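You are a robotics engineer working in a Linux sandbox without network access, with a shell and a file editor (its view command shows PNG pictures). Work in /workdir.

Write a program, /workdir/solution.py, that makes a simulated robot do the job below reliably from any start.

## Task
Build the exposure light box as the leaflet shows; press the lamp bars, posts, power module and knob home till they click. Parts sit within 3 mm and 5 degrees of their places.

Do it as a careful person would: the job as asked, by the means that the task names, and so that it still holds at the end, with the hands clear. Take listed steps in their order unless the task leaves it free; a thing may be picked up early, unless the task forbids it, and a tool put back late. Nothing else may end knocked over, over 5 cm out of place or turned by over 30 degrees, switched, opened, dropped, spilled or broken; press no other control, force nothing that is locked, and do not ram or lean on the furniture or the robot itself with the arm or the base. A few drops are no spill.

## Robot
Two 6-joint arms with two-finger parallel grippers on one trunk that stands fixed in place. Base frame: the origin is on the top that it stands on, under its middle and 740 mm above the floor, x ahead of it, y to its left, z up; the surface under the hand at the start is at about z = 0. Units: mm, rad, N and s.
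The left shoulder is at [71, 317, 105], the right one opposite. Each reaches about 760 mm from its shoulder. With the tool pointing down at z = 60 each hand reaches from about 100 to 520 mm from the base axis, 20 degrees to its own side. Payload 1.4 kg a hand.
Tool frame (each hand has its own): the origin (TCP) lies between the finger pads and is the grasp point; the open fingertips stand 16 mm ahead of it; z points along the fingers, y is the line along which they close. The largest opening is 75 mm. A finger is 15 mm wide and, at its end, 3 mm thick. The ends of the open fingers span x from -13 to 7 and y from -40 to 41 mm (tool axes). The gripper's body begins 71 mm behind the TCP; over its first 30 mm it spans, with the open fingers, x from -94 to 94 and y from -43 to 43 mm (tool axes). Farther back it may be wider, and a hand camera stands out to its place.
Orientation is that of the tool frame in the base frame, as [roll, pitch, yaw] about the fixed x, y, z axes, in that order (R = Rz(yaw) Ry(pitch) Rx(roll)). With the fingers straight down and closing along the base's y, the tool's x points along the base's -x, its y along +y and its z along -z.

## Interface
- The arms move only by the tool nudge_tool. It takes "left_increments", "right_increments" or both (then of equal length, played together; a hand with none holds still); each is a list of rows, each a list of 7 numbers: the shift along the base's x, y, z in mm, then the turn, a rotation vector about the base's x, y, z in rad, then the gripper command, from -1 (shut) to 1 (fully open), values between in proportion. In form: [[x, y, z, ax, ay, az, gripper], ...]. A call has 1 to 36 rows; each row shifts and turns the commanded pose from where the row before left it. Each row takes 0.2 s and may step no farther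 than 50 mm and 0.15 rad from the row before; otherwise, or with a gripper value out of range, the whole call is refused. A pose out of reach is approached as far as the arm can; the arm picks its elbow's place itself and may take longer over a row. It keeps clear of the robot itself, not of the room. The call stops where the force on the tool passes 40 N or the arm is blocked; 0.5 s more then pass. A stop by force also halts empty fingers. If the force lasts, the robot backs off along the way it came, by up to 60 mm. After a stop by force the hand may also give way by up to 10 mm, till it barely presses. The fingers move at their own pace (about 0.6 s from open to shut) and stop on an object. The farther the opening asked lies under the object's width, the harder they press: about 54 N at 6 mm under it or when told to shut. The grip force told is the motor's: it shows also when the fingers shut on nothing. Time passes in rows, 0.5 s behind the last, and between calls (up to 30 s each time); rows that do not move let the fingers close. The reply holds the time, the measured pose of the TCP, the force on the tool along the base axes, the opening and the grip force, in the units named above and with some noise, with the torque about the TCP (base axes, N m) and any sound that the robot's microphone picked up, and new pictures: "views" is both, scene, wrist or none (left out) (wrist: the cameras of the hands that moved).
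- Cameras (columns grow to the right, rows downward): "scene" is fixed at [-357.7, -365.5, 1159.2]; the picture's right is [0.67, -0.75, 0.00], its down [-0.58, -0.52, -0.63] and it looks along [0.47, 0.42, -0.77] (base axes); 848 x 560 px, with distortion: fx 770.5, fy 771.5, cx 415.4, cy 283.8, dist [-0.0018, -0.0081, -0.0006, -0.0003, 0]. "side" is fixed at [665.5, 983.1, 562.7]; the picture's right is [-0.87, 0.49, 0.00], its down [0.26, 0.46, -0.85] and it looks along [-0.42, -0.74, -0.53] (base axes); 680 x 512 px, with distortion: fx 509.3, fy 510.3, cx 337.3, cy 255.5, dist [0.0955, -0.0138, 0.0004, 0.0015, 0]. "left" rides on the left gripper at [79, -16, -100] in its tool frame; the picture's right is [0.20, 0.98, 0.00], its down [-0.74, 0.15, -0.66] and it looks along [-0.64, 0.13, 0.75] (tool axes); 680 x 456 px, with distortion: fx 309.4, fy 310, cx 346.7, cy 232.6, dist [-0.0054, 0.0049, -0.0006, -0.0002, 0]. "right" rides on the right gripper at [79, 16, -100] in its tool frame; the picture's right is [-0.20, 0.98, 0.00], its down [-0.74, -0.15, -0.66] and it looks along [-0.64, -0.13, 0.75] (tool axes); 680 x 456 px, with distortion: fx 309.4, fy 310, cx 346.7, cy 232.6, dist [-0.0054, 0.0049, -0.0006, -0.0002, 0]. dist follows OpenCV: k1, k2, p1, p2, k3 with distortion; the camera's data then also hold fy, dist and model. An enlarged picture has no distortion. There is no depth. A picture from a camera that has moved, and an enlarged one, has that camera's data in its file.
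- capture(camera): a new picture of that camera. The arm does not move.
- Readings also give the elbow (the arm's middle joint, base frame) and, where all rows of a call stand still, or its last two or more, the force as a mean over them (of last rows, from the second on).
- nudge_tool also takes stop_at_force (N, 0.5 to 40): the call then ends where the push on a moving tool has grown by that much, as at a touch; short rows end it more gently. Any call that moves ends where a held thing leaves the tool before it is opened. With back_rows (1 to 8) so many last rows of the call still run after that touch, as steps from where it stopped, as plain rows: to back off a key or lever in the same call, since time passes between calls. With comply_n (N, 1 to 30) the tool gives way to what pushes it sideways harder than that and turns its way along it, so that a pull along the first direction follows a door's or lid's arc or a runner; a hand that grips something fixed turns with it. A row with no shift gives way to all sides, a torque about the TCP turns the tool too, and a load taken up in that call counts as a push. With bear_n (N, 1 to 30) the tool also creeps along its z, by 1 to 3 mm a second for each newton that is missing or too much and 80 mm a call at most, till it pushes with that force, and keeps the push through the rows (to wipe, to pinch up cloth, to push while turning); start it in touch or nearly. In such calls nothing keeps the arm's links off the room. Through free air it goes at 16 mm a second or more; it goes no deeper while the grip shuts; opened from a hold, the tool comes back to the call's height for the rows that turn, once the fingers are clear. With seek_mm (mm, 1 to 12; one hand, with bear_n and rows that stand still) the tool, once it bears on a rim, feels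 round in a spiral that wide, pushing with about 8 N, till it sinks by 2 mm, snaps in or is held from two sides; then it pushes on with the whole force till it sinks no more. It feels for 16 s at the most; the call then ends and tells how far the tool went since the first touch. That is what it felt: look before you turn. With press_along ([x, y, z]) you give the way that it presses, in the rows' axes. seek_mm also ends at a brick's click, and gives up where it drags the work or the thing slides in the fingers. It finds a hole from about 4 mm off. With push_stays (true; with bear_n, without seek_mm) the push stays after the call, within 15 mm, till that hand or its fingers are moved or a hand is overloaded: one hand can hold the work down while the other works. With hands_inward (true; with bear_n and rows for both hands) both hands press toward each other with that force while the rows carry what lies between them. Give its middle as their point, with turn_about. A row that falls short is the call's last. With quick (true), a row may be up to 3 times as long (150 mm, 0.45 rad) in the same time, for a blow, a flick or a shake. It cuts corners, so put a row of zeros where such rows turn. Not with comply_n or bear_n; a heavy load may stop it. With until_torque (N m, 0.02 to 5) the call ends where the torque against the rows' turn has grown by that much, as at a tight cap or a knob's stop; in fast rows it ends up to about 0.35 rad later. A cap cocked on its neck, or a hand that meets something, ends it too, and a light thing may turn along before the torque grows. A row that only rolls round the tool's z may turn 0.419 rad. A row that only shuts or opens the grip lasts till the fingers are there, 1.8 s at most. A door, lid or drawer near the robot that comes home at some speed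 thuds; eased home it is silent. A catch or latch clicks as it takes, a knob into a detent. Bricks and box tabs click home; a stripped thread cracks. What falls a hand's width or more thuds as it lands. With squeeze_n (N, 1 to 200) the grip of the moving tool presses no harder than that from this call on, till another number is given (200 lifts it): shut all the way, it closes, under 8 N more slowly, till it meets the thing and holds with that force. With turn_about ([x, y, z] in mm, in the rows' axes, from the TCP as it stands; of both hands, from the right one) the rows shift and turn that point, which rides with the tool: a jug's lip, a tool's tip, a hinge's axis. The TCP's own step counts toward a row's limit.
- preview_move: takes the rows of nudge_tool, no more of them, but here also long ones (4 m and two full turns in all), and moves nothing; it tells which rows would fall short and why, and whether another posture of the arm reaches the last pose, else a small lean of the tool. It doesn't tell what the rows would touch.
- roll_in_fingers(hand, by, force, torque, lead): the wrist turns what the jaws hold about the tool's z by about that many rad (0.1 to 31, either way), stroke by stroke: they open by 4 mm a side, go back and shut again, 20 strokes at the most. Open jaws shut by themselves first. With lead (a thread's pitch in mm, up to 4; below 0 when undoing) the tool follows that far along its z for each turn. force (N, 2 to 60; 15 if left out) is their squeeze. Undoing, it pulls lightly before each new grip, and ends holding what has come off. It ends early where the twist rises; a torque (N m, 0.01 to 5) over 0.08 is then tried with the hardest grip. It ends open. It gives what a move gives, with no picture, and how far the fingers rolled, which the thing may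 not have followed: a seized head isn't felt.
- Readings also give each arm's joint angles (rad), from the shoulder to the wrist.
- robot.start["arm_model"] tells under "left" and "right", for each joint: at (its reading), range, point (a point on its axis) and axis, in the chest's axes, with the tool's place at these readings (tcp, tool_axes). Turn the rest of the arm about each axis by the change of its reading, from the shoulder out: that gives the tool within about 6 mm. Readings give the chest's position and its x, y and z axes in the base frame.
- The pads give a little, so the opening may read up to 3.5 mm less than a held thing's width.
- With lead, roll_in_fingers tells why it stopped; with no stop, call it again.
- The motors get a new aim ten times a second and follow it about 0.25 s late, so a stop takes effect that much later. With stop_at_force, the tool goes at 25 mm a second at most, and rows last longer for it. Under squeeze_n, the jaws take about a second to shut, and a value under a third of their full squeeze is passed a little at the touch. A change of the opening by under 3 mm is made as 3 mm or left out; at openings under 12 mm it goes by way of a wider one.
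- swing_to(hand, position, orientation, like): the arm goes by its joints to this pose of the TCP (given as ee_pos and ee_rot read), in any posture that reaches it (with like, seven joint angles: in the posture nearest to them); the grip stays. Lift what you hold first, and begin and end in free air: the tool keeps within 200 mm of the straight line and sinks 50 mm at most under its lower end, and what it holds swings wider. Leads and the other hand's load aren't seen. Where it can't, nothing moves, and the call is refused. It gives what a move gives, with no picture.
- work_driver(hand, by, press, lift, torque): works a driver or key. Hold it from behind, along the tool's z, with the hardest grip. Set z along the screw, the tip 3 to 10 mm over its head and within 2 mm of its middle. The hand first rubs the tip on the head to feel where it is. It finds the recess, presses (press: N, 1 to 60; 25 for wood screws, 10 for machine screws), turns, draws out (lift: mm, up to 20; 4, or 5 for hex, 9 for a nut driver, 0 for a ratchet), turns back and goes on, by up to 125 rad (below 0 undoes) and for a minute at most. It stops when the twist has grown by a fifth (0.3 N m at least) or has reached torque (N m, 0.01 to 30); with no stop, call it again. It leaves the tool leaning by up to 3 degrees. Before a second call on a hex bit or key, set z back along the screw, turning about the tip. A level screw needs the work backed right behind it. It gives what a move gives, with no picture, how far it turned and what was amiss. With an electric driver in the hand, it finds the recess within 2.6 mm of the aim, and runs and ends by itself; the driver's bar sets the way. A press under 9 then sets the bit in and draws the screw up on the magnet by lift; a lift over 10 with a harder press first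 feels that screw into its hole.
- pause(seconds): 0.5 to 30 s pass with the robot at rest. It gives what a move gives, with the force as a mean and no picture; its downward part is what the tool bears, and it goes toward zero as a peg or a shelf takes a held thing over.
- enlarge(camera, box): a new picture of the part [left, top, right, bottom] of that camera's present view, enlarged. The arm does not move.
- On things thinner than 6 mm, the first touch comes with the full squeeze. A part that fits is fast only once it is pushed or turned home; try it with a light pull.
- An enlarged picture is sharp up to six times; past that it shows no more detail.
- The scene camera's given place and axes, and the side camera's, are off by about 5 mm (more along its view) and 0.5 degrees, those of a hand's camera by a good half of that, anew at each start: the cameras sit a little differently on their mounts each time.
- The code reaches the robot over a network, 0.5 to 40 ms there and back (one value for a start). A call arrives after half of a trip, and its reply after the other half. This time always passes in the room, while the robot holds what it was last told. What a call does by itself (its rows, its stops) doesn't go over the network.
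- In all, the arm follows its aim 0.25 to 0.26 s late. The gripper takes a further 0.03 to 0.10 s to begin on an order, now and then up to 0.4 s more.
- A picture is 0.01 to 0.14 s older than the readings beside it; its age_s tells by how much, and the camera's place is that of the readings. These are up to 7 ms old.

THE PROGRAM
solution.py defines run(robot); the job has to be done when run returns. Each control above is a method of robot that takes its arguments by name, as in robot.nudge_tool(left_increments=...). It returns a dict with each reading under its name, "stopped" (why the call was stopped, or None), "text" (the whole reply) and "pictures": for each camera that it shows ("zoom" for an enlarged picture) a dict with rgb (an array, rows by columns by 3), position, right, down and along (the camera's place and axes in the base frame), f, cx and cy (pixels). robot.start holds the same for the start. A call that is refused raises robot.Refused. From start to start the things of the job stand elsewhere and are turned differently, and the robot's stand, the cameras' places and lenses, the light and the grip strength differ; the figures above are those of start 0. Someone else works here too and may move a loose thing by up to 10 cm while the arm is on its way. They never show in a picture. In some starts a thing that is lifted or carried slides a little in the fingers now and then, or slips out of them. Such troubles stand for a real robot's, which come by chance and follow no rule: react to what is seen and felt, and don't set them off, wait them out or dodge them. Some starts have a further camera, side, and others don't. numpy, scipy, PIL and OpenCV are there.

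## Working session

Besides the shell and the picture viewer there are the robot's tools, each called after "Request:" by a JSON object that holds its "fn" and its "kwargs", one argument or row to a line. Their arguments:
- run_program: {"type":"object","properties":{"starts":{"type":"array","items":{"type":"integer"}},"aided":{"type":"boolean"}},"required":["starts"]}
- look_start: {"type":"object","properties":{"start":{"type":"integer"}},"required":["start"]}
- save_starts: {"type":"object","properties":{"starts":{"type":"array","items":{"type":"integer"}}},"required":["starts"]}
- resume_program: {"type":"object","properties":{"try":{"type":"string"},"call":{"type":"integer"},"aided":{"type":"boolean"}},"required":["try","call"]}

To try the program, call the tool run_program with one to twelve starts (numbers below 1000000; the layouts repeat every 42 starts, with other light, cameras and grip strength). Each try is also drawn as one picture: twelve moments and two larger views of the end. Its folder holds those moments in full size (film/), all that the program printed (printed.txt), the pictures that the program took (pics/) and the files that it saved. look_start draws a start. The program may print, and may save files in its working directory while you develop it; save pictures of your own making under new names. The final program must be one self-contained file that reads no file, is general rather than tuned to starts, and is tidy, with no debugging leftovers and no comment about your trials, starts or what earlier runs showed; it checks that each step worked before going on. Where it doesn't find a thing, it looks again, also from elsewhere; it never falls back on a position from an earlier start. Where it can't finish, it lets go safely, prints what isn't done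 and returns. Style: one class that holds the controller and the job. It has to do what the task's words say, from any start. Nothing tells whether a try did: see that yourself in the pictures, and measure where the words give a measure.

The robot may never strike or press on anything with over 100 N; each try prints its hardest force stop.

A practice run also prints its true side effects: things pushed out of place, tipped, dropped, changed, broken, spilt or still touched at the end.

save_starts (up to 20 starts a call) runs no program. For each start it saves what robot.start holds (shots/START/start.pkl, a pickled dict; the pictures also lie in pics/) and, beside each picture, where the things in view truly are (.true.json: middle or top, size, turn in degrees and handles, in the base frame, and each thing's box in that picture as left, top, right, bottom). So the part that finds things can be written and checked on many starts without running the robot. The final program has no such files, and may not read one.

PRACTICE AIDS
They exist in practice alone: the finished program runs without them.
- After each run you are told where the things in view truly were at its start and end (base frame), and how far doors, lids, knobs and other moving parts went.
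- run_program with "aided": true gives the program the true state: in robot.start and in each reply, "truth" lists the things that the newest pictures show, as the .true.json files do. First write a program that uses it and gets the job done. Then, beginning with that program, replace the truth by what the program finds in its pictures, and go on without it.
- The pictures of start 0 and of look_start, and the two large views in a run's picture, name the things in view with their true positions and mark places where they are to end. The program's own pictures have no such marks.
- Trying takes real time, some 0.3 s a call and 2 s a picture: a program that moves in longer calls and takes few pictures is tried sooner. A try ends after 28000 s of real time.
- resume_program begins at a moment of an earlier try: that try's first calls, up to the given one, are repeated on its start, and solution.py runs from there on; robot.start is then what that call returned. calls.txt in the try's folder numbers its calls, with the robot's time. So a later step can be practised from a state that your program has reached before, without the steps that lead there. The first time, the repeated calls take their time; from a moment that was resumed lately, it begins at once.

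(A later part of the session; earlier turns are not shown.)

View /workdir/m1.png

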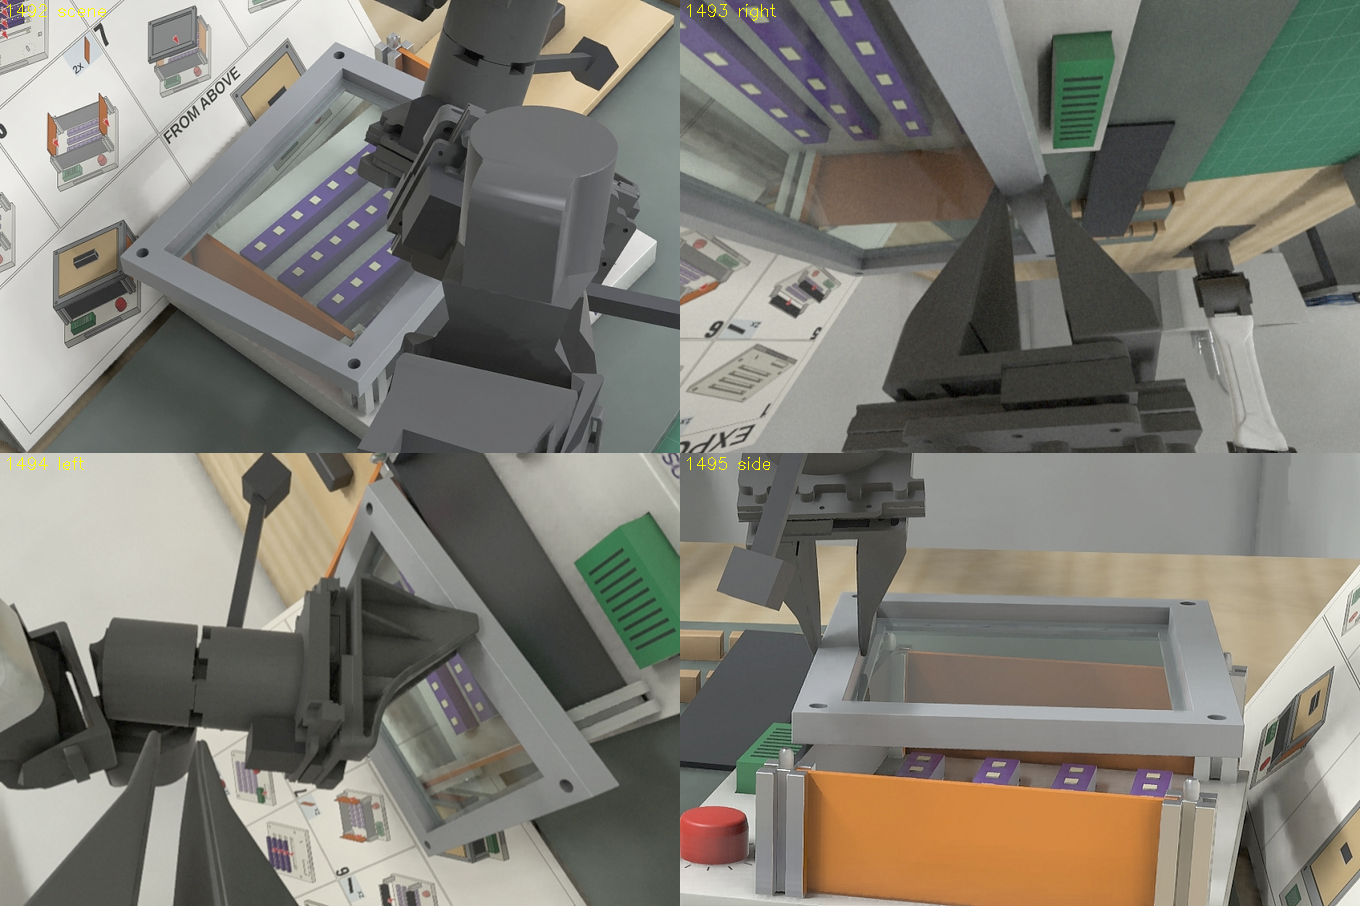

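```bash
cd /workdir && ls && wc -l src/*
```

```text
D.pkl
D_019_start3.pkl
D_019_start5.pkl
S.pkl
__pycache__
cal.pkl
colours.pkl
e1.py
e10.py
e11.py
e12.py
e13.py
e2.py
e3.py
e4.py
e5.py
e6.py
e7.py
e8.py
e9.py
e_.py
ed.py
final.py
lib.py
m1.png
m2.png
mk.sh
mock.py
mont.py
o1.txt
o2.txt
obs0.pkl
pics
pv.py
rec.py
resume.txt
runs
shots
solution.py
src
src_bak10
src_bak11
src_bak7
src_bak9
src_patch.py
start0
t1.py
t10.py
t11.py
t12.py
t13.py
t14.py
t15.py
t16.py
t17.py
t18.py
t19.py
t2.py
t20.py
t21.py
t22.py
t23.py
t24.py
t25.py
t26.py
t27.py
t28.py
t29.py
t3.py
t30.py
t31.py
t32.py
t33.py
t34.py
t35.py
t36.py
t37.py
t38.py
t39.py
t4.py
t40.py
t41.py
t42.py
t43.py
t44.py
t45.py
t46.py
t47.py
t48.py
t49.py
t5.py
t50.py
t51.py
t52.py
t53.py
t54.py
t55.py
t56.py
t57.py
t58.py
t59.py
t6.py
t60.py
t61.py
t7.py
t8.py
t9.py
tend.py
tq.sh
tr.sh
# Notes (keep up to date)
Leaflet order: 4 lamp bars; knob+power module; 4 posts; 2 long (black) walls; 2 short (orange) walls; glass top; lid.
shots/0..29 = saved starts (layouts 30..41 not yet seen).  mont.py: python3 mont.py out.png cols width files...
    10 src/_head.py
   219 src/a_geom.py
   115 src/b_shapes.py
   320 src/c_kit.py
   253 src/d_vision.py
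   205 src/e_search.py
   210 src/m_class.py
   282 src/n_look.py
   111 src/o_find.py
   186 src/p_plan.py
   280 src/q_handle.py
   125 src/r_fit.py
    88 src/s_job.py
  2404 total
```

```bash
cd /workdir && cat src/a_geom.py src/b_shapes.py src/c_kit.py
```

```text
# ---------------------------------------------------------------- poses

EX, EY, EZ = np.eye(3)


def unit(v):
    return np.asarray(v, float) / (np.linalg.norm(v, axis=-1, keepdims=True) + 1e-12)


def rot(v):
    """Rotation matrix of a rotation vector."""
    return cv2.Rodrigues(np.array(v, float))[0]


def rotvec(R):
    return Rotation.from_matrix(np.array(R)[..., :3, :3]).as_rotvec()


def pose(p=(0, 0, 0), R=None):
    T = np.eye(4)
    T[:3, 3] = p
    if R is not None:
        T[:3, :3] = R
    return T


def flat(x, y, z, yaw=0.0):
    return pose((x, y, z), rot(EZ * yaw))


def inv(T):
    return np.linalg.inv(T)


def carry(T, P):
    """The points P moved by the pose T."""
    return np.asarray(P, float) @ T[:3, :3].T + T[:3, 3]


def nudged(T, d):
    """T shifted by d[:3] and turned by d[3:], both in its own axes."""
    return T @ pose(d[:3], rot(d[3:]))


def gap(A, B):
    """Shift and turn from pose A to pose B, in A's axes."""
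    D = inv(A) @ B
    return np.concatenate([D[..., :3, 3], rotvec(D)], -1)


def motion(A, B):
    """Shift and turn from pose A to pose B, in the axes that both are given in."""
    return np.r_[B[:3, 3] - A[:3, 3], rotvec(B[:3, :3] @ A[:3, :3].T)]


def shifted(T, d):
    return pose(T[:3, 3] + d, T[:3, :3])


def turned(T, d, pivot):
    """T shifted by d[:3] and turned by d[3:] about a pivot, all in the axes that T is given in."""
    R = rot(d[3:])
    return pose(pivot + d[:3] - R @ pivot, R) @ T


def heading(T):
    return np.arctan2(T[1, 0], T[0, 0])


# ---------------------------------------------------------------- arms

SIDE = {'left': 1.0, 'right': -1.0}
ARM_FOOT = {h: np.array([60.0, 300.0 * s, 0.0]) for h, s in SIDE.items()}
SHOULDER = np.array([20.0, 0.0, 105.0])
UPPER, FORE, WRIST = 264.0, np.array([245.0, 0.0, 60.0]), 74.0
TCP_FROM_WRIST = np.array([44.0, 0.0, 166.3])
PAD, TIP = EZ * 11, EZ * 16
TOOL_AT_ZERO = np.array([[0.0, 0, 1], [0, 1, 0], [-1, 0, 0]])
JOINT_LOW = np.array([-2.4, -1.536, -1.30, -1.536, -1.536, -2.059])
JOINT_HIGH = np.array([2.4, 2.059, 1.483, 1.536, 1.536, 2.059])
JOINT_AXIS = (2, 1, 1, 1, 2, 0)
HOME = np.array([0, 0.46, -0.29, 1.4, 0, 0])
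LINK_WEIGHT = np.array([0.0, 13.7, 9.8, 4.5, 3.5, 7.4])
STIFFNESS = np.array([80.0, 80, 80, 10, 10, 10])
FRICTION_LAG = np.array([2.3, 3.5, 1.5, 1.5, 1, 2]) / 1000
RUN_UP = np.array([14, 7, 7, 10, 22, 22]) / 1000
SWINGS = ((1.1, 1.1), (2.0, 2.0), (0.1, 0.1), (-0.4, 0.7), (0.7, -0.4))
# Expected errors of an arm: joint offsets, sag per N m, the shift and turn of its camera, and those of its foot.
ARM_SPREAD = np.r_[1e-4, 0.012, 0.012, [0.04] * 3, 1e-5, 0.001, 0.001, [0.006] * 3, [3.0] * 3, [0.005] * 3,
                   12, 12, 3, 0.008, 0.018, 0.02]


def joints_of(hand, angles):
    """The six joints, counted alike for both arms, from the robot's seven readings."""
    a, s = angles, -SIDE[hand]
    return np.array([s * a[0], a[1], a[3] - np.pi / 2, a[4], -s * (a[5] - np.pi / 2), s * a[6]])


def about(axis, angle):
    """Rotations about a coordinate axis, for an array of angles."""
    i, j = (axis + 1) % 3, (axis + 2) % 3
    R = np.zeros(np.shape(angle) + (3, 3))
    R[..., axis, axis] = 1
    R[..., i, i] = R[..., j, j] = np.cos(angle)
    R[..., j, i] = np.sin(angle)
    R[..., i, j] = -R[..., j, i]
    return R


def chain(hand, q):
    """Places and orientations of the six joints, and the tool's pose, for joints q (..., 6)."""
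    q = np.asarray(q, float)
    links = (SHOULDER, EZ * UPPER, FORE, EX * WRIST, np.zeros(3), TOOL_AT_ZERO @ TCP_FROM_WRIST)
    R, p = np.eye(3), ARM_FOOT[hand] + np.zeros(q.shape[:-1] + (3,))
    places, turns = [], []
    for j, link in enumerate(links):
        R = R @ about(JOINT_AXIS[j], q[..., j])
        places.append(p)
        turns.append(R)
        p = p + R @ link
    T = np.zeros(q.shape[:-1] + (4, 4))
    T[..., :3, :3], T[..., :3, 3], T[..., 3, 3] = R @ TOOL_AT_ZERO, p, 1
    return np.stack(places, -2), np.stack(turns, -3), T


def tool_pose(hand, q):
    return chain(hand, q)[2]


def solve_arm(hand, T, offsets=0):
    """Joints for tool poses T (..., 4, 4), and how far they stay from any limit (rad; below 0: out of reach)."""
    R = T[..., :3, :3]
    w = T[..., :3, 3] - R @ TCP_FROM_WRIST - ARM_FOOT[hand]
    q1 = np.arctan2(w[..., 1], w[..., 0])
    M = about(2, -q1) @ R @ TOOL_AT_ZERO.T
    pitch = np.arctan2(-M[..., 2, 0], M[..., 0, 0])
    q5 = np.arcsin(np.clip(M[..., 1, 0], -1, 1))
    q6 = np.arctan2(-M[..., 1, 2], M[..., 1, 1])
    r = np.hypot(w[..., 0], w[..., 1]) - SHOULDER[0] - WRIST * np.cos(pitch)
    z = w[..., 2] - SHOULDER[2] + WRIST * np.sin(pitch)
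    fore, rise = np.linalg.norm(FORE), np.arctan2(FORE[2], FORE[0])
    c = (r * r + z * z - UPPER ** 2 - fore ** 2) / (2 * UPPER * fore)
    bend = np.arccos(np.clip(c, -1, 1))
    q2 = np.arctan2(r, z) - np.arctan2(fore * np.sin(bend), UPPER + fore * np.cos(bend))
    q3 = bend + rise - np.pi / 2
    q = np.stack([q1, q2, q3, pitch - q2 - q3, q5, q6], -1) - offsets
    room = np.minimum(q - JOINT_LOW, JOINT_HIGH - q).min(-1)
    return q, np.minimum(room, 2 * (0.995 - c))


def wrist_radius(q):
    """How far the wrist stands ahead of the first joint's axis, near which the arm can't be steered."""
    wrist = chain('left', q)[0][..., 4, :] - ARM_FOOT['left']
    return wrist[..., 0] * np.cos(q[..., 0]) + wrist[..., 1] * np.sin(q[..., 0])


def joint_axes(turns):
    return np.stack([turns[..., j, :, k] for j, k in enumerate(JOINT_AXIS)], -2)


def jacobian(q):
    """The tool's shift (m) and turn per radian of each joint, in the robot's axes."""
    places, turns, T = chain('left', q)
    axes = joint_axes(turns)
    return np.concatenate([np.cross(axes, T[..., None, :3, 3] - places) / 1000, axes], -1).swapaxes(-1, -2)


def press_lead(q):
    """How far each joint's command must lead it for the fingertips to push down with one newton."""
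    places, turns, T = chain('left', q)
    levers = (T[..., :3, :] @ np.r_[PAD, 1])[..., None, :] - places
    return (np.cross(levers / 1000, -EZ) * joint_axes(turns)).sum(-1) / STIFFNESS


def own_weight(q):
    """The torque (N m) that the arm's weight puts on each joint."""
    places, turns, T = chain('left', q)
    middles = (places + np.concatenate([places[..., 1:, :], T[..., None, :3, 3]], -2)) / 2
    beyond = np.triu(np.ones((6, 6))) * LINK_WEIGHT
    levers = beyond @ middles - beyond.sum(1)[:, None] * places
    return (np.cross(levers / 1000, -EZ) * joint_axes(turns)).sum(-1)


def made_up(error):
    """How far the joints' offsets draw the tool back at home. The robot's readings make up for that."""
    return (tool_pose('left', HOME) - tool_pose('left', HOME + error[:6]))[0, 3]


def true_joints(q, error):
    """Where joints that read q truly stand, given their offsets and their sag per N m."""
    J = jacobian(q)
    ahead = np.linalg.solve(J @ J.swapaxes(-1, -2) + np.eye(6) * 0.02 ** 2, J)[..., 0, :] / 1000
    q = q + error[:6] + made_up(error) * ahead
    return q + error[6:12] * own_weight(q)


def read_joints(q, error):
    read = q - error[:6]
    for _ in range(10):
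        read = read + 0.9 * (q - true_joints(read, error))
    return read


def parked(hand, swing=1.1):
    """Joints of an arm that is drawn up and back, and swung out to its own side."""
    return np.array([SIDE[hand] * swing, -0.35, -0.1, 1.35, 0, 0])


def paced(hand, corners, pace):
    """Joints row by row along a path of straight pieces, at most pace mm a row, eased at both ends."""
    fine = np.vstack([np.linspace(a, b, 24) for a, b in zip(corners, corners[1:])])
    T = tool_pose(hand, fine)
    turn = np.linalg.norm(rotvec(inv(T[:-1]) @ T[1:]), axis=1)
    step = np.maximum(np.linalg.norm(np.diff(T[:, :3, 3], axis=0), axis=1), 330 * turn)
    run = np.r_[0, np.cumsum(np.maximum(step, 220 * np.abs(np.diff(fine, axis=0)).max(1)) + 1e-9)]
    n = int(run[-1] / pace + min(1.9, 4 * run[-1] / pace)) + 1
    speed = np.minimum(np.minimum(np.arange(n), np.arange(n)[::-1]) * 0.35 + 0.35, 1)
    at = np.cumsum(speed) / speed.sum() * run[-1]
    return np.stack([np.interp(at, run, joint) for joint in fine.T], 1)
# ---------------------------------------------------------------- shapes

ANY, DARKER = np.zeros(3), -unit([1, 1, 1])
BEVEL = (1.2, 2.1)


def edge(a, b, face, other, tone=ANY, step=3.0, trim=1.0, smooth=False):
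    """Points along an edge between two faces; tone is the change of colour on leaving the first face."""
    a, b = np.array(a, float), np.array(b, float)
    length = np.linalg.norm(b - a)
    n = max(2, int(length / step + 0.25))
    along = unit(b - a)
    points = a + np.outer(trim + (np.arange(n) + 0.5) / n * (length - 2 * trim), along)
    return np.hstack([points, np.tile(np.r_[along, face, other, tone, smooth], (n, 1))])


def rim(x, y, z, dx, dy, wall=1, up=1, **how):
    """Edges of a level rectangle: a block's rim (wall 1), a pocket's (-1) or a printed patch's (0)."""
    corners = [np.array([x + i * dx / 2, y + j * dy / 2, z]) for i, j in ((-1, -1), (1, -1), (1, 1), (-1, 1))]
    edges = []
    for a, b in zip(corners, corners[1:] + corners[:1]):
        out = np.cross(unit(b - a), EZ)
        ends = (a, b) if (wall > 0) == (up > 0) else (b, a)
        edges.append(edge(*ends, EZ * up, out * wall, **how))
    return edges


def block(x, y, z0, z1, dx, dy, step=3.0, trim=1.0):
    """The twelve edges of an upright block."""
    edges = rim(x, y, z1, dx, dy, step=step, trim=trim) + rim(x, y, z0, dx, dy, up=-1, step=step, trim=trim)
    for i, j in itertools.product((-1, 1), repeat=2):
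        at = (x + i * dx / 2, y + j * dy / 2)
        edges.append(edge((*at, z0), (*at, z1), EX * i, EY * j, step=step, trim=trim))
    return edges


def bevelled(dx, dy, height, colour, marks=(), **how):
    """The shape of a block whose foot tapers all round, with further edges for the marks on it."""
    inset, rise = BEVEL
    upper = block(0, 0, rise, height, dx, dy, **how)
    edges, slope = upper[:4] + upper[8:], lambda out: unit(out * rise - EZ * inset)
    corners = np.array([(-1, -1, 0), (1, -1, 0), (1, 1, 0), (-1, 1, 0)])
    knee, sole = corners * (dx / 2, dy / 2, 0) + EZ * rise, corners * (dx / 2 - inset, dy / 2 - inset, 0)
    for k, (i, j, _) in enumerate(corners):
        out = unit(corners[k] + corners[k - 1])
        edges += [edge(knee[k - 1], knee[k], out, slope(out), **how), edge(sole[k - 1], sole[k], -EZ, slope(out), **how),
                  edge(sole[k], knee[k], slope(EX * i), slope(EY * j), trim=0.4)]
    boxes = [solid(0, 0, rise, height, dx, dy), solid(0, 0, 0, height, dx - 2 * inset, dy - 2 * inset)]
    return shape(edges + list(marks), boxes, [(colour, solid(0, 0, 0, height, dx, dy))])


def ring(x, y, z, radius, wall=1, up=1, tone=ANY):
    a = np.linspace(0, 2 * np.pi, int(np.clip(radius * 4, 16, 48)), endpoint=False)
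    out = np.c_[np.cos(a), np.sin(a), 0 * a]
    ones = np.ones((len(a), 1))
    return [np.hstack([(x, y, z) + out * radius, np.cross(EZ, out) * wall * up, ones * EZ * up, out * wall,
                       ones * tone, 0 * ones])]


def barrel(x, y, z0, z1, radius, step=2.0):
    """Lines up a cylinder's side, of which only those on its outline show."""
    n = 48
    out = lambda k: np.array([np.cos(2 * np.pi * k / n), np.sin(2 * np.pi * k / n), 0])
    return [edge((x, y, z0) + out(k) * radius, (x, y, z1) + out(k) * radius, out(k - 0.5), out(k + 0.5),
                 step=step, trim=0.5, smooth=True) for k in range(n)]


def solid(x, y, z0, z1, dx, dy):
    """An upright box as its middle and half sizes."""
    return [x, y, (z0 + z1) / 2, dx / 2, dy / 2, (z1 - z0) / 2]


def shape(edges, boxes, paints):
    """How a thing looks: its edges, the boxes that hide what is behind them, and boxes of a named colour."""
    e = np.vstack(edges)
    return Record(edges=e, points=e[:, :3], along=e[:, 3:6], face=e[:, 6:9], other=e[:, 9:12], tone=e[:, 12:15],
                  smooth=e[:, 15] > 0, boxes=np.array(boxes, float).reshape(-1, 6),
                  paints=[(colour, np.array(box, float)) for colour, box in paints])


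def grouped(members):
    """One shape out of several, given as (shape, shift)."""
    return shape([np.c_[f.points + d, f.edges[:, 3:]] for f, d in members],
                 np.vstack([f.boxes + np.r_[d, 0, 0, 0] for f, d in members]),
                 [(colour, box + np.r_[d, 0, 0, 0]) for f, d in members for colour, box in f.paints])


def box_distance(P, box):
    d = np.abs(P - box[:3]) - box[3:]
    return np.sqrt((np.maximum(d, 0) ** 2).sum(-1)) + np.minimum(d.max(-1), 0)


def body_distance(P, r, bodies, beyond=60.0):
    """For each row of balls (middles P, radii r), the least distance from bodies, given as (pose, boxes)."""
    least = np.full(P.shape[:-1], beyond)
    r = np.broadcast_to(r, least.shape)
    for T, boxes in bodies:
        middles, halves = carry(T, boxes[:, :3]), boxes[:, 3:] @ np.abs(T[:3, :3]).T
        near = P[..., 2] - r < (middles + halves)[:, 2].max() + beyond
        local = carry(inv(T), P[near])
        least[near] = np.min([least[near]] + [box_distance(local, box) - r[near] for box in boxes], 0)
    return least.min(-1, initial=beyond)


def ball_distance(P, r, Q, s):
    """For each row, the least distance between two sets of balls."""
    square = (P * P).sum(-1)[..., None] + (Q * Q).sum(-1)[..., None, :] - 2 * P @ np.swapaxes(Q, -1, -2)
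    return (np.sqrt(np.maximum(square, 0)) - r[:, None] - s).min((-1, -2))


def skin(boxes, step=22, grow=0.0):
    """Points all over boxes."""
    boxes = np.array(boxes, float) + np.r_[0, 0, 0, grow, grow, grow]
    return np.vstack([np.stack(np.meshgrid(*[np.linspace(c - h, c + h, int(2 * abs(h) / step) + 2)
                                             for c, h in zip(b[:3], b[3:])]), -1).reshape(-1, 3) for b in boxes])
# ---------------------------------------------------------------- the kit
# Kit axes: the origin is on the table under the middle of the box, x runs along the lamp slots, y to the back.

MAT_TOP, PLATE_TOP, POST_TOP = 9.0, 33.0, 93.0
MAT = solid(0, -64, 0, MAT_TOP, 880, 336)
TABLE = solid(0, -95, -40, 0, 1480, 800)
SLOTS = (54, 18, -18, -54)
CORNERS = ((-105, 80), (105, 80), (-105, -80), (105, -80))
POCKET, SHAFT = (-55, -120), (70, -120)
LEAFLET = (pose((0, 115, 0), rot(EX * -0.52)), np.array([solid(0, 40, 0, 300, 420, 80)]))
PLATE = solid(0, -25, 0, PLATE_TOP, 240, 240)
BACK_WALL = solid(0, 340, 0, 1500, 3000, 100)
MEETING_ROOM = solid(320, 0, 100, 340, 300, 300)
MAST = np.array([solid(0, 0, 0, 50, 106, 66), solid(0, 0, 0, 50, 72, 100), solid(0, 0, 0, 110, 90, 84),
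                 solid(-100, 0, 100, 900, 276, 68), solid(-100, 0, 560, 900, 270, 170)])


def plate_shape():
    top = rim(0, -25, PLATE_TOP, 240, 240, tone=DARKER, step=4)
    edges = [top[0], top[1], top[3]] + rim(*POCKET, PLATE_TOP, 71.9, 29.6, wall=-1, tone=DARKER)
    for y in SLOTS:
        edges += rim(0, y, PLATE_TOP, 152, 17.8, wall=-1, tone=DARKER, step=4)
        for x in (-64, 64):
            edges += rim(x, y, PLATE_TOP - 4.4, 8, 8, wall=0, tone=DARKER, step=1.5)
< truncated lines 359-390 >
...       (10 * b + 2.75 * a, b, -a, DARKER)):
            up = np.cross(face, other) * 30
            edges.append(edge(at + EZ * 42 - up, at + EZ * 42 + up, face, other, tone, 2.2))
        boxes.append(solid(i, j, 12, 72, 7.25, 7.25))
    return shape(edges, boxes, [('metal', solid(0, 0, 12, 72, 20, 20))])


def glass_shape():
    edges = block(0, 0, 0, 15.5, 230, 180, step=4) + rim(0, 0, 15.5, 192.1, 142.2, wall=-1, step=4)
    edges += rim(0, 0, 3, 192.1, 142.2, wall=-1, step=12)
    for x, y in CORNERS:
        edges += ring(x, y, 15.5, 3.8, wall=-1, tone=DARKER)
    boxes = [solid(0, y, 0, 15.5, 230, 19) for y in (-80.5, 80.5)]
    boxes += [solid(x, 0, 0, 15.5, 19, 180) for x in (-105.5, 105.5)]
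    return shape(edges, boxes, [('grey', box) for box in boxes])


def lid_shape():
    edges = block(0, 0, 8, 16, 189, 139) + block(0, 0, 16, 38, 70.5, 15.6, step=2, trim=3)
    handle = solid(0, 0, 16, 38, 70.5, 15.6)
    return shape(edges, [solid(0, 0, 0, 16, 189, 139), handle],
                 [('wood', solid(0, 0, 12, 16, 189, 139)), ('black', handle)])


# A colour is a list of soft bounds (weights, none at, full at) on the logarithms of green, red/green and blue/green.
COLOURS = {
    'white': [((1, 0, 0), -0.65, -0.35), ((0, 1, -1), 0.4, 0.2), ((0, 1, 1), -0.4, -0.2), ((0, 1, 1), 0.4, 0.2)],
    'purple': [((0, 0, 1), 0.15, 0.35), ((0, 1, 0), 0, 0.12)],
    'green': [((0, 1, 0), -0.18, -0.3), ((0, 0.44, -1), -0.045, 0.015)],
    'red': [((0, 1, 1), 0.35, 0.65), ((0, 0, 1), 0.2, 0.05)],
    'orange': [((0, 1, 0), 0.2, 0.33), ((0, 0.6, 1), 0.05, -0.1)],
    'wood': [((0, 0, 1), -0.2, -0.26), ((0, 1, 0), 0.3, 0.22), ((0, 1, 0), 0.03, 0.1)],
    'black': [((1, 0, 0), -0.9, -1.2), ((0, 1, 0), -0.17, -0.08), ((0, 1, 0), 0.38, 0.25), ((0, 0, 1), 0.25, 0.14)],
    'grey': [((1, 0, 0), -1.5, -1.2), ((1, 0, 0), -0.1, -0.25), ((0, 1, 1), -0.1, -0.04), ((0, 1, 1), 0.22, 0.12),
             ((0, 0, 1), -0.05, 0.01)],
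    'metal': [((1, 0, 0), -1.9, -1.4), ((1, 0, 0), -0.1, -0.35), ((0, 1, 0), -0.1, -0.05), ((0, 1, -1), 0.45, 0.3),
              ((0, 1, 1), 0.4, 0.2)],
}


def colour_share(name, rgb):
    """How much colours, with the plate's white at 1, look like the named one (0 to 1)."""
    tone = np.log(np.maximum(rgb, 0) + 0.03) @ np.float32([[0, 1, 0], [1, -1, -1], [0, 0, 1]])
    return np.prod([np.clip((tone @ np.float32(w) - none) / (full - none), 0, 1) for w, none, full in COLOURS[name]], 0)


# ---------------------------------------------------------------- the gripper

FINGER_Z = (-62, -50, -38, -25, 0, 16)
FINGER_BACK = (-94, -94, -65, -45, -21, -7)
FINGER_THICK = (23, 23, 17.5, 12.5, 6.5, 3)
FINGER_FRONT, FULL_OPEN, PLAY, HOVER = 6.5, 75.0, 7.0, 6.0
TWISTS = list(itertools.product((0, 0.1, -0.1, 0.2, -0.2, 0.3, -0.3), (0, 0.15, -0.15, 0.3, -0.3, 0.55, -0.55)))


def hand_balls():
    """The gripper as balls in tool axes: x, y, z, radius, and how each moves with half of the opening."""
    balls = []
    for z in (14.5, 10, 4, -4, -14, -26, -40, -54):
        back, r = np.interp(z, FINGER_Z, FINGER_BACK), np.interp(z, FINGER_Z, FINGER_THICK) / 2
        for x, side in itertools.product(np.linspace(back + r, FINGER_FRONT - r, 3 if z > -20 else 4), (-1, 1)):
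            balls.append((x, side * r, z, r, side))
    balls += [(x, y, -76, 14, 0) for x in (-83, -57, -31, -5) for y in (-32, 0, 32)]
    balls += [(-44, 0, z, 32, 0) for z in (-108, -138, -168)] + [(-82, 0, -100, 17, 0)]
    return np.array(balls + [(x, 0, -117, 15, 0) for x in (10, 35, 60)] + [(88, y, -110, 17, 0) for y in (-17, 17)])


HAND = hand_balls()
HAND_CORE = np.flatnonzero(HAND[:, 3] > 6).tolist() + [0, 1, 4, 5]
ARM_BALLS = ([(0, (0, 0, 30), 50), (1, (0, 0, 0), 52)] + [(1, (0, 0, z), 40) for z in (60, 110, 160, 210)]
             + [(2, (0, 0, 0), 56), (2, (45, 0, 45), 88)] + [(2, (x, 0, 56), 42) for x in (145, 195, 245)]
             + [(3, (35, 0, 45), 36), (3, (72, 0, 68), 42)])


def hand_at(T, opening):
    """Middles of the gripper's balls, for tool poses T (..., 4, 4) and openings."""
    local = HAND[:, :3] + np.multiply.outer(opening / 2, np.outer(HAND[:, 4], EY))
    return local @ np.swapaxes(T[..., :3, :3], -1, -2) + T[..., None, :3, 3]


def robot_balls(hand, q, opening):
    """Middles and radii of the balls that cover an arm (first those of the gripper), and the tool's pose."""
    places, turns, T = chain(hand, q)
    arm = np.stack([places[..., j, :] + turns[..., j, :, :] @ np.array(at, float) for j, at, _ in ARM_BALLS], -2)
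    return np.concatenate([hand_at(T, opening), arm], -2), np.r_[HAND[:, 3], [b[2] for b in ARM_BALLS]], T


def passing_costs(grasp, width, others, widths):
    """What it costs to pass a part between a hand with one grasp and a hand with each of the others."""
    P, Q = (np.float32(hand_at(G, np.minimum(w + 2 * PLAY, FULL_OPEN))) for G, w in ((others, widths), (grasp, width)))
    apart = ball_distance(P, np.float32(HAND[:, 3]), Q, np.float32(HAND[:, 3]))
    return np.where(apart > 3, 4 + 30 / apart.clip(3), np.inf)


def finger_boxes(opening):
    """The fingers as stacks of boxes in tool axes."""
    z = np.array([16, 11, 5, -2, -10, -20, -32, -45, -62])
    back, thick = (np.interp((z[1:] + z[:-1]) / 2 - 1, FINGER_Z, v) for v in (FINGER_BACK, FINGER_THICK))
    return np.array([solid((b + FINGER_FRONT) / 2, side * (opening + t + 0.6) / 2, low, high + 0.6,
                           FINGER_FRONT - b + 2, t + 1)
                     for side in (-1, 1) for b, t, low, high in zip(back, thick, z[1:], z)])


def opening_for(width, twist=(0, 0, 0)):
    """The opening that clears a part's width, when the fingers meet it askew by a twist."""
    skew = np.linalg.norm(twist, axis=-1)
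    return np.minimum(width / np.cos(skew) + 22 * np.tan(skew) + PLAY, FULL_OPEN)


def tools_at(T, grasps, twist):
    """Tool poses of grasps on a part at pose T, rolled and turned about their pads by a twist."""
    tools = T @ grasps
    if twist.any():
        pads = tools[:, :3] @ np.r_[PAD, 1]
        roll = Rotation.from_rotvec(twist[0] * unit(np.cross(tools[:, :3, 1], EZ))).as_matrix()
        tools[:, :3, :3] = rot(EZ * twist[2]) @ roll @ tools[:, :3, :3]
        tools[:, :3, 3] = pads - tools[:, :3, :3] @ PAD
    return tools


def grasps_on(hull, rests, box, axis, spots, weight=0.0, lean=np.pi, penalty=0.0):
    """Ways to pinch a box of a part across one axis, with the pads' ends at the given spots."""
    box, close = np.array(box), np.eye(3)[axis]
    pad = np.array([(x, 0, z) for z in np.arange(-9, 16, 2.0) for x in np.arange(-20.5, FINGER_FRONT, 2.0)
                    if x > np.interp(z, FINGER_Z, FINGER_BACK)])
    body, hand = HAND[HAND[:, 2] < -50], HAND[:, :3] + np.outer(HAND[:, 4], EY) * box[3 + axis]
    found = []
    for spot, angle, side in itertools.product(spots, np.radians(np.arange(-170, 181, 10)), (1, -1)):
        z = rot(close * angle) @ (-EZ if axis < 2 else EY)
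        R = np.array([np.cross(close * side, z), close * side, z]).T
        G = pose(np.array(spot) - R @ PAD, R)
        touch = carry(G, pad)[box_distance(carry(G, pad), box) < 0]
        above = max((carry(rest @ G, hand)[:, 2] - HAND[:, 3]).min() for rest in rests)
        if abs(angle) > lean or len(touch) < (14 if axis < 2 else 6) or above < -6:
            continue
        if min((box_distance(carry(G, body[:, :3]), b) - body[:, 3]).min() for b in hull) > 3:
            lever = touch.mean(0) - box[:3]
            cost = 25 / len(touch) + 0.7 * angle ** 2 * (axis < 2) + weight * np.hypot(*lever[:2]) + penalty
            found.append(np.r_[G.ravel(), 2 * box[3 + axis], cost])
    return found


def kind(name, form, hull, seats, entry, grasps, clicks=True, bite=2.2, turns=2, rests=(1, 2, 3), tilts=(), skew=1.0,
         stands=True, floats=False, heavy=False):
    """A sort of part.

    entry: how far it goes into its seat; bite: how much of that shows that it fits; turns: its symmetry;
    rests: the quarter rolls in which it can also lie; tilts: by how many degrees it may lean toward the robot
    on entering; skew: by how much shutting fingers can turn it; stands: whether it may be set down bare;
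    floats: whether its seat leaves it much play; heavy: whether only a square grip in line with its middle lifts it.
    """
    hull = np.array(hull)
    points = skin(hull)
    rests = [pose(-EZ * (points @ R[2]).min(), R) for R in about(0, np.array((0, *rests)) * np.pi / 2)]
    g = np.array([row for how in grasps for row in grasps_on(hull, rests, *how)])
    return Record(name=name, form=form, seats=[flat(*s) for s in seats], entry=entry, bite=bite, clicks=clicks,
                  hull=hull, skin=points, middle=(points.min(0) + points.max(0)) / 2, sole=points[points[:, 2] < 1],
                  tilts=np.radians((0, *tilts)), skew=skew, stands=stands, floats=floats, heavy=heavy,
                  grasps=g[:, :16].reshape(-1, 4, 4), widths=g[:, 16], costs=g[:, 17],
                  turns=np.array([flat(0, 0, 0, 2 * np.pi * k / turns) for k in range(turns)]), rests=rests)


def kit_kinds():
    """The parts in the leaflet's order."""
    bar, module, knob = solid(0, 0, 0, 16, 150, 16), solid(0, 0, 0, 24, 70, 28), solid(0, 0, 0, 20, 30, 30)
    post, glass, lid = solid(0, 0, 12, 72, 20, 20), glass_shape(), lid_shape()
    spots = lambda *values: list(itertools.product(*map(np.atleast_1d, values)))

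    def wall(name, length, colour, seats):
        body, xs = solid(0, 0, 0, 59, length, 4), np.linspace(-1, 1, 7) * (length / 2 - 28)
        rims = spots(xs[::2], 0, 8) + spots((8 - length / 2, length / 2 - 8), 0, (12, 47))
        return kind(name, bevelled(length, 4, 59, colour, step=2.5, trim=0.6), [body], seats, 60,
                    [(body, 1, spots(xs, 0, (41, 51)), 0.006, 1.45), (body, 1, rims, 0.006, np.pi, 4),
                     (body, 2, spots(xs[1:-1], (-7, -5.2, -3.6, 3.6, 5.2, 7), 29.5), 0.03, np.pi, 4)],
                    clicks=False, bite=4, tilts=(2, 4, 7, 10, 13, 16, 20), stands=False)

    return [
        kind('lamp bar', bar_shape(), [bar], spots(0, SLOTS, PLATE_TOP - 5), 5,
             [(bar, 1, spots((-44, -22, 0, 22, 44), 0, (11.5, 13, 14.5)), 0.02),
              (bar, 1, spots((-60, -30, 0, 30, 60), 0, (3, 12)), 0.03, np.pi, 0.5),
              (bar, 2, spots((-60, -30, 0, 30, 60), (-5, 5), 8), 0.03, np.pi, 1)], tilts=(2, 4, 5.5)),
        kind('power module', module_shape(), [module], [(*POCKET, PLATE_TOP - 7)], 7,
             [(module, 1, spots((-12, 0, 12), 0, (10, 14, 17)), 0.03),
              (module, 1, spots((-26, 26), 0, (8, 16)), 0.03, np.pi, 1),
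              (module, 2, spots((-26, 0, 26), (-7, 7), 12), 0.03, np.pi, 1)]),
        kind('timer knob', knob_shape(), [solid(0, 0, 0, 20, 29, 29)], [(*SHAFT, PLATE_TOP + 1)], 12,
             [(knob, 1, spots(0, 0, (9, 11.5)))], turns=24, skew=0),
        kind('corner post', post_shape(), [post, solid(0, 0, 0, 12, 10, 10), solid(0, 0, 72, 81, 6, 6)],
             [(x, y, PLATE_TOP - 12) for x, y in CORNERS], 12,
             [(post, 1, spots(0, 0, (40, 50, 60))), (post, 1, spots(0, 0, 22), 0, np.pi, 2)],
             turns=4, rests=(1, 3), tilts=(2,)),
        wall('long wall', 200, 'black', spots(0, (80, -80), PLATE_TOP)),
        wall('short wall', 150, 'orange', spots((-105, 105), 0, PLATE_TOP, np.pi / 2)),
        kind('glass top', glass, [*glass.boxes, solid(0, 0, 0, 6, 192, 142)], [(0, 0, POST_TOP)], 9,
             [(glass.boxes[0], 1, spots((-76, -40, 0, 40, 76), -80.5, (12.5, 14, 15.5)), 0.08, 1.3),
              (glass.boxes[2], 0, spots(-105.5, (-52, -26, 0, 26, 52), (12.5, 14, 15.5)), 0.08, 1.3, 0.4)],
             clicks=False, bite=5, rests=(), skew=0, floats=True, heavy=True),
        kind('pressure lid', lid, lid.boxes, [(0, 0, POST_TOP + 6)], 10,
             [(lid.boxes[1], 1, spots((-18, 0, 18), 0, (25, 28)), 0.03, 1.3),
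              (lid.boxes[1], 0, spots(0, 0, (24, 27)), 0.03, 1.3, 0.8)],
             clicks=False, bite=5, rests=(), tilts=(2, 4, 7), floats=True),
    ]


def kit_racks(kinds):
    """The racks that posts and walls come in: each one's shape when filled, its own boxes, and what stands where."""
    post, long_wall, short_wall = kinds[3:6]
    strip, combs = [(0, 0, 0, 14, 28, 197)], [(x, 0, 0, 18, 14, 130) for x in (-50, 50)]
    racks = []
    for blocks, sorts, pitch in ((combs, [short_wall] * 2 + [long_wall] * 2, 34), (strip, [post] * 4, 55)):
        members = [(sort, np.array([0, (k - 1.5) * pitch, 2])) for k, sort in enumerate(sorts)]
        bare = shape(sum((block(*b) for b in blocks), []), [solid(*b) for b in blocks], [])
        racks.append((grouped([(bare, np.zeros(3))] + [(sort.form, at) for sort, at in members]), bare.boxes, members))
    return racks


def tilted(sort, T, axis, angle):
    """Pose T leant about a level axis, with the part's lowest point kept at its height."""
    leant = turned(T, np.r_[0, 0, 0, axis * angle], carry(T, sort.middle) * (1, 1, 0) + EZ * lowest(sort, T))
    return shifted(leant, EZ * (lowest(sort, T) - lowest(sort, leant)))


def alikes(sort, T):
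    """Poses in which a part fills about the same space as at T, with its top any other way round; T comes first."""
    size, found = np.ptp(sort.skin, axis=0), []
    for turn in (0 * EX, EX, -EX, EY, -EY, 2 * EX):
        R = rot(turn * np.pi / 2)
        if np.abs(np.abs(R) @ size - size).max() < 10:
            found.append(T @ pose(sort.middle - R @ sort.middle, R))
    return found


def lies_in(sort, T, seat):
    """Whether a part at pose T sits in its seat; one that clicks may still want pressing home."""
    miss = min((carry(T @ turn, sort.skin) - carry(seat, sort.skin) for turn in sort.turns), key=np.linalg.norm)
    if sort.clicks:
        return (np.abs(miss) < (3, 3, sort.entry + 2)).all()
    return np.abs(miss).max() < 3.5 and np.linalg.norm(miss.mean(0) * (1, 1, 0.7)) < 2.4


def lowest(sort, T):
    return carry(T, sort.skin)[:, 2].min()


def ground(P):
    """The height of the table, the mat or the plate under points."""
    on = lambda box: (np.abs(P[..., :2] - box[:2]) < box[3:5]).all(-1)
    return np.maximum(on(MAT) * MAT_TOP, on(PLATE) * PLATE_TOP)


def laid(sort, T):
    """The pose in which a part that is about level at T comes to rest on the ground, across a step if need be."""
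    middle = carry(T, sort.middle)
    P = carry(T, skin(sort.hull, 8))
    P = P[P[:, 2] < P[:, 2].min() + 1]
    levers = np.c_[np.ones(len(P)), np.cross(P - middle, EZ)[:, :2]]
    x = linprog((1, 0, 0), -levers, P[:, 2] - ground(P), bounds=[(None, None), (-0.45, 0.45), (-0.45, 0.45)]).x
    return turned(T, np.r_[0, 0, x, 0], middle)


def at_rest(sort, T):
    """The pose in which a part comes to rest when let go at T."""
    up = max((T[:3, :3] @ rest[2, :3] for rest in sort.rests), key=lambda v: v[2])
    tip = unit(np.cross(up, EZ)) * np.arccos(np.clip(up[2], -1, 1))
    return laid(sort, turned(T, np.r_[0, 0, 0, tip], carry(T, sort.middle)))
```

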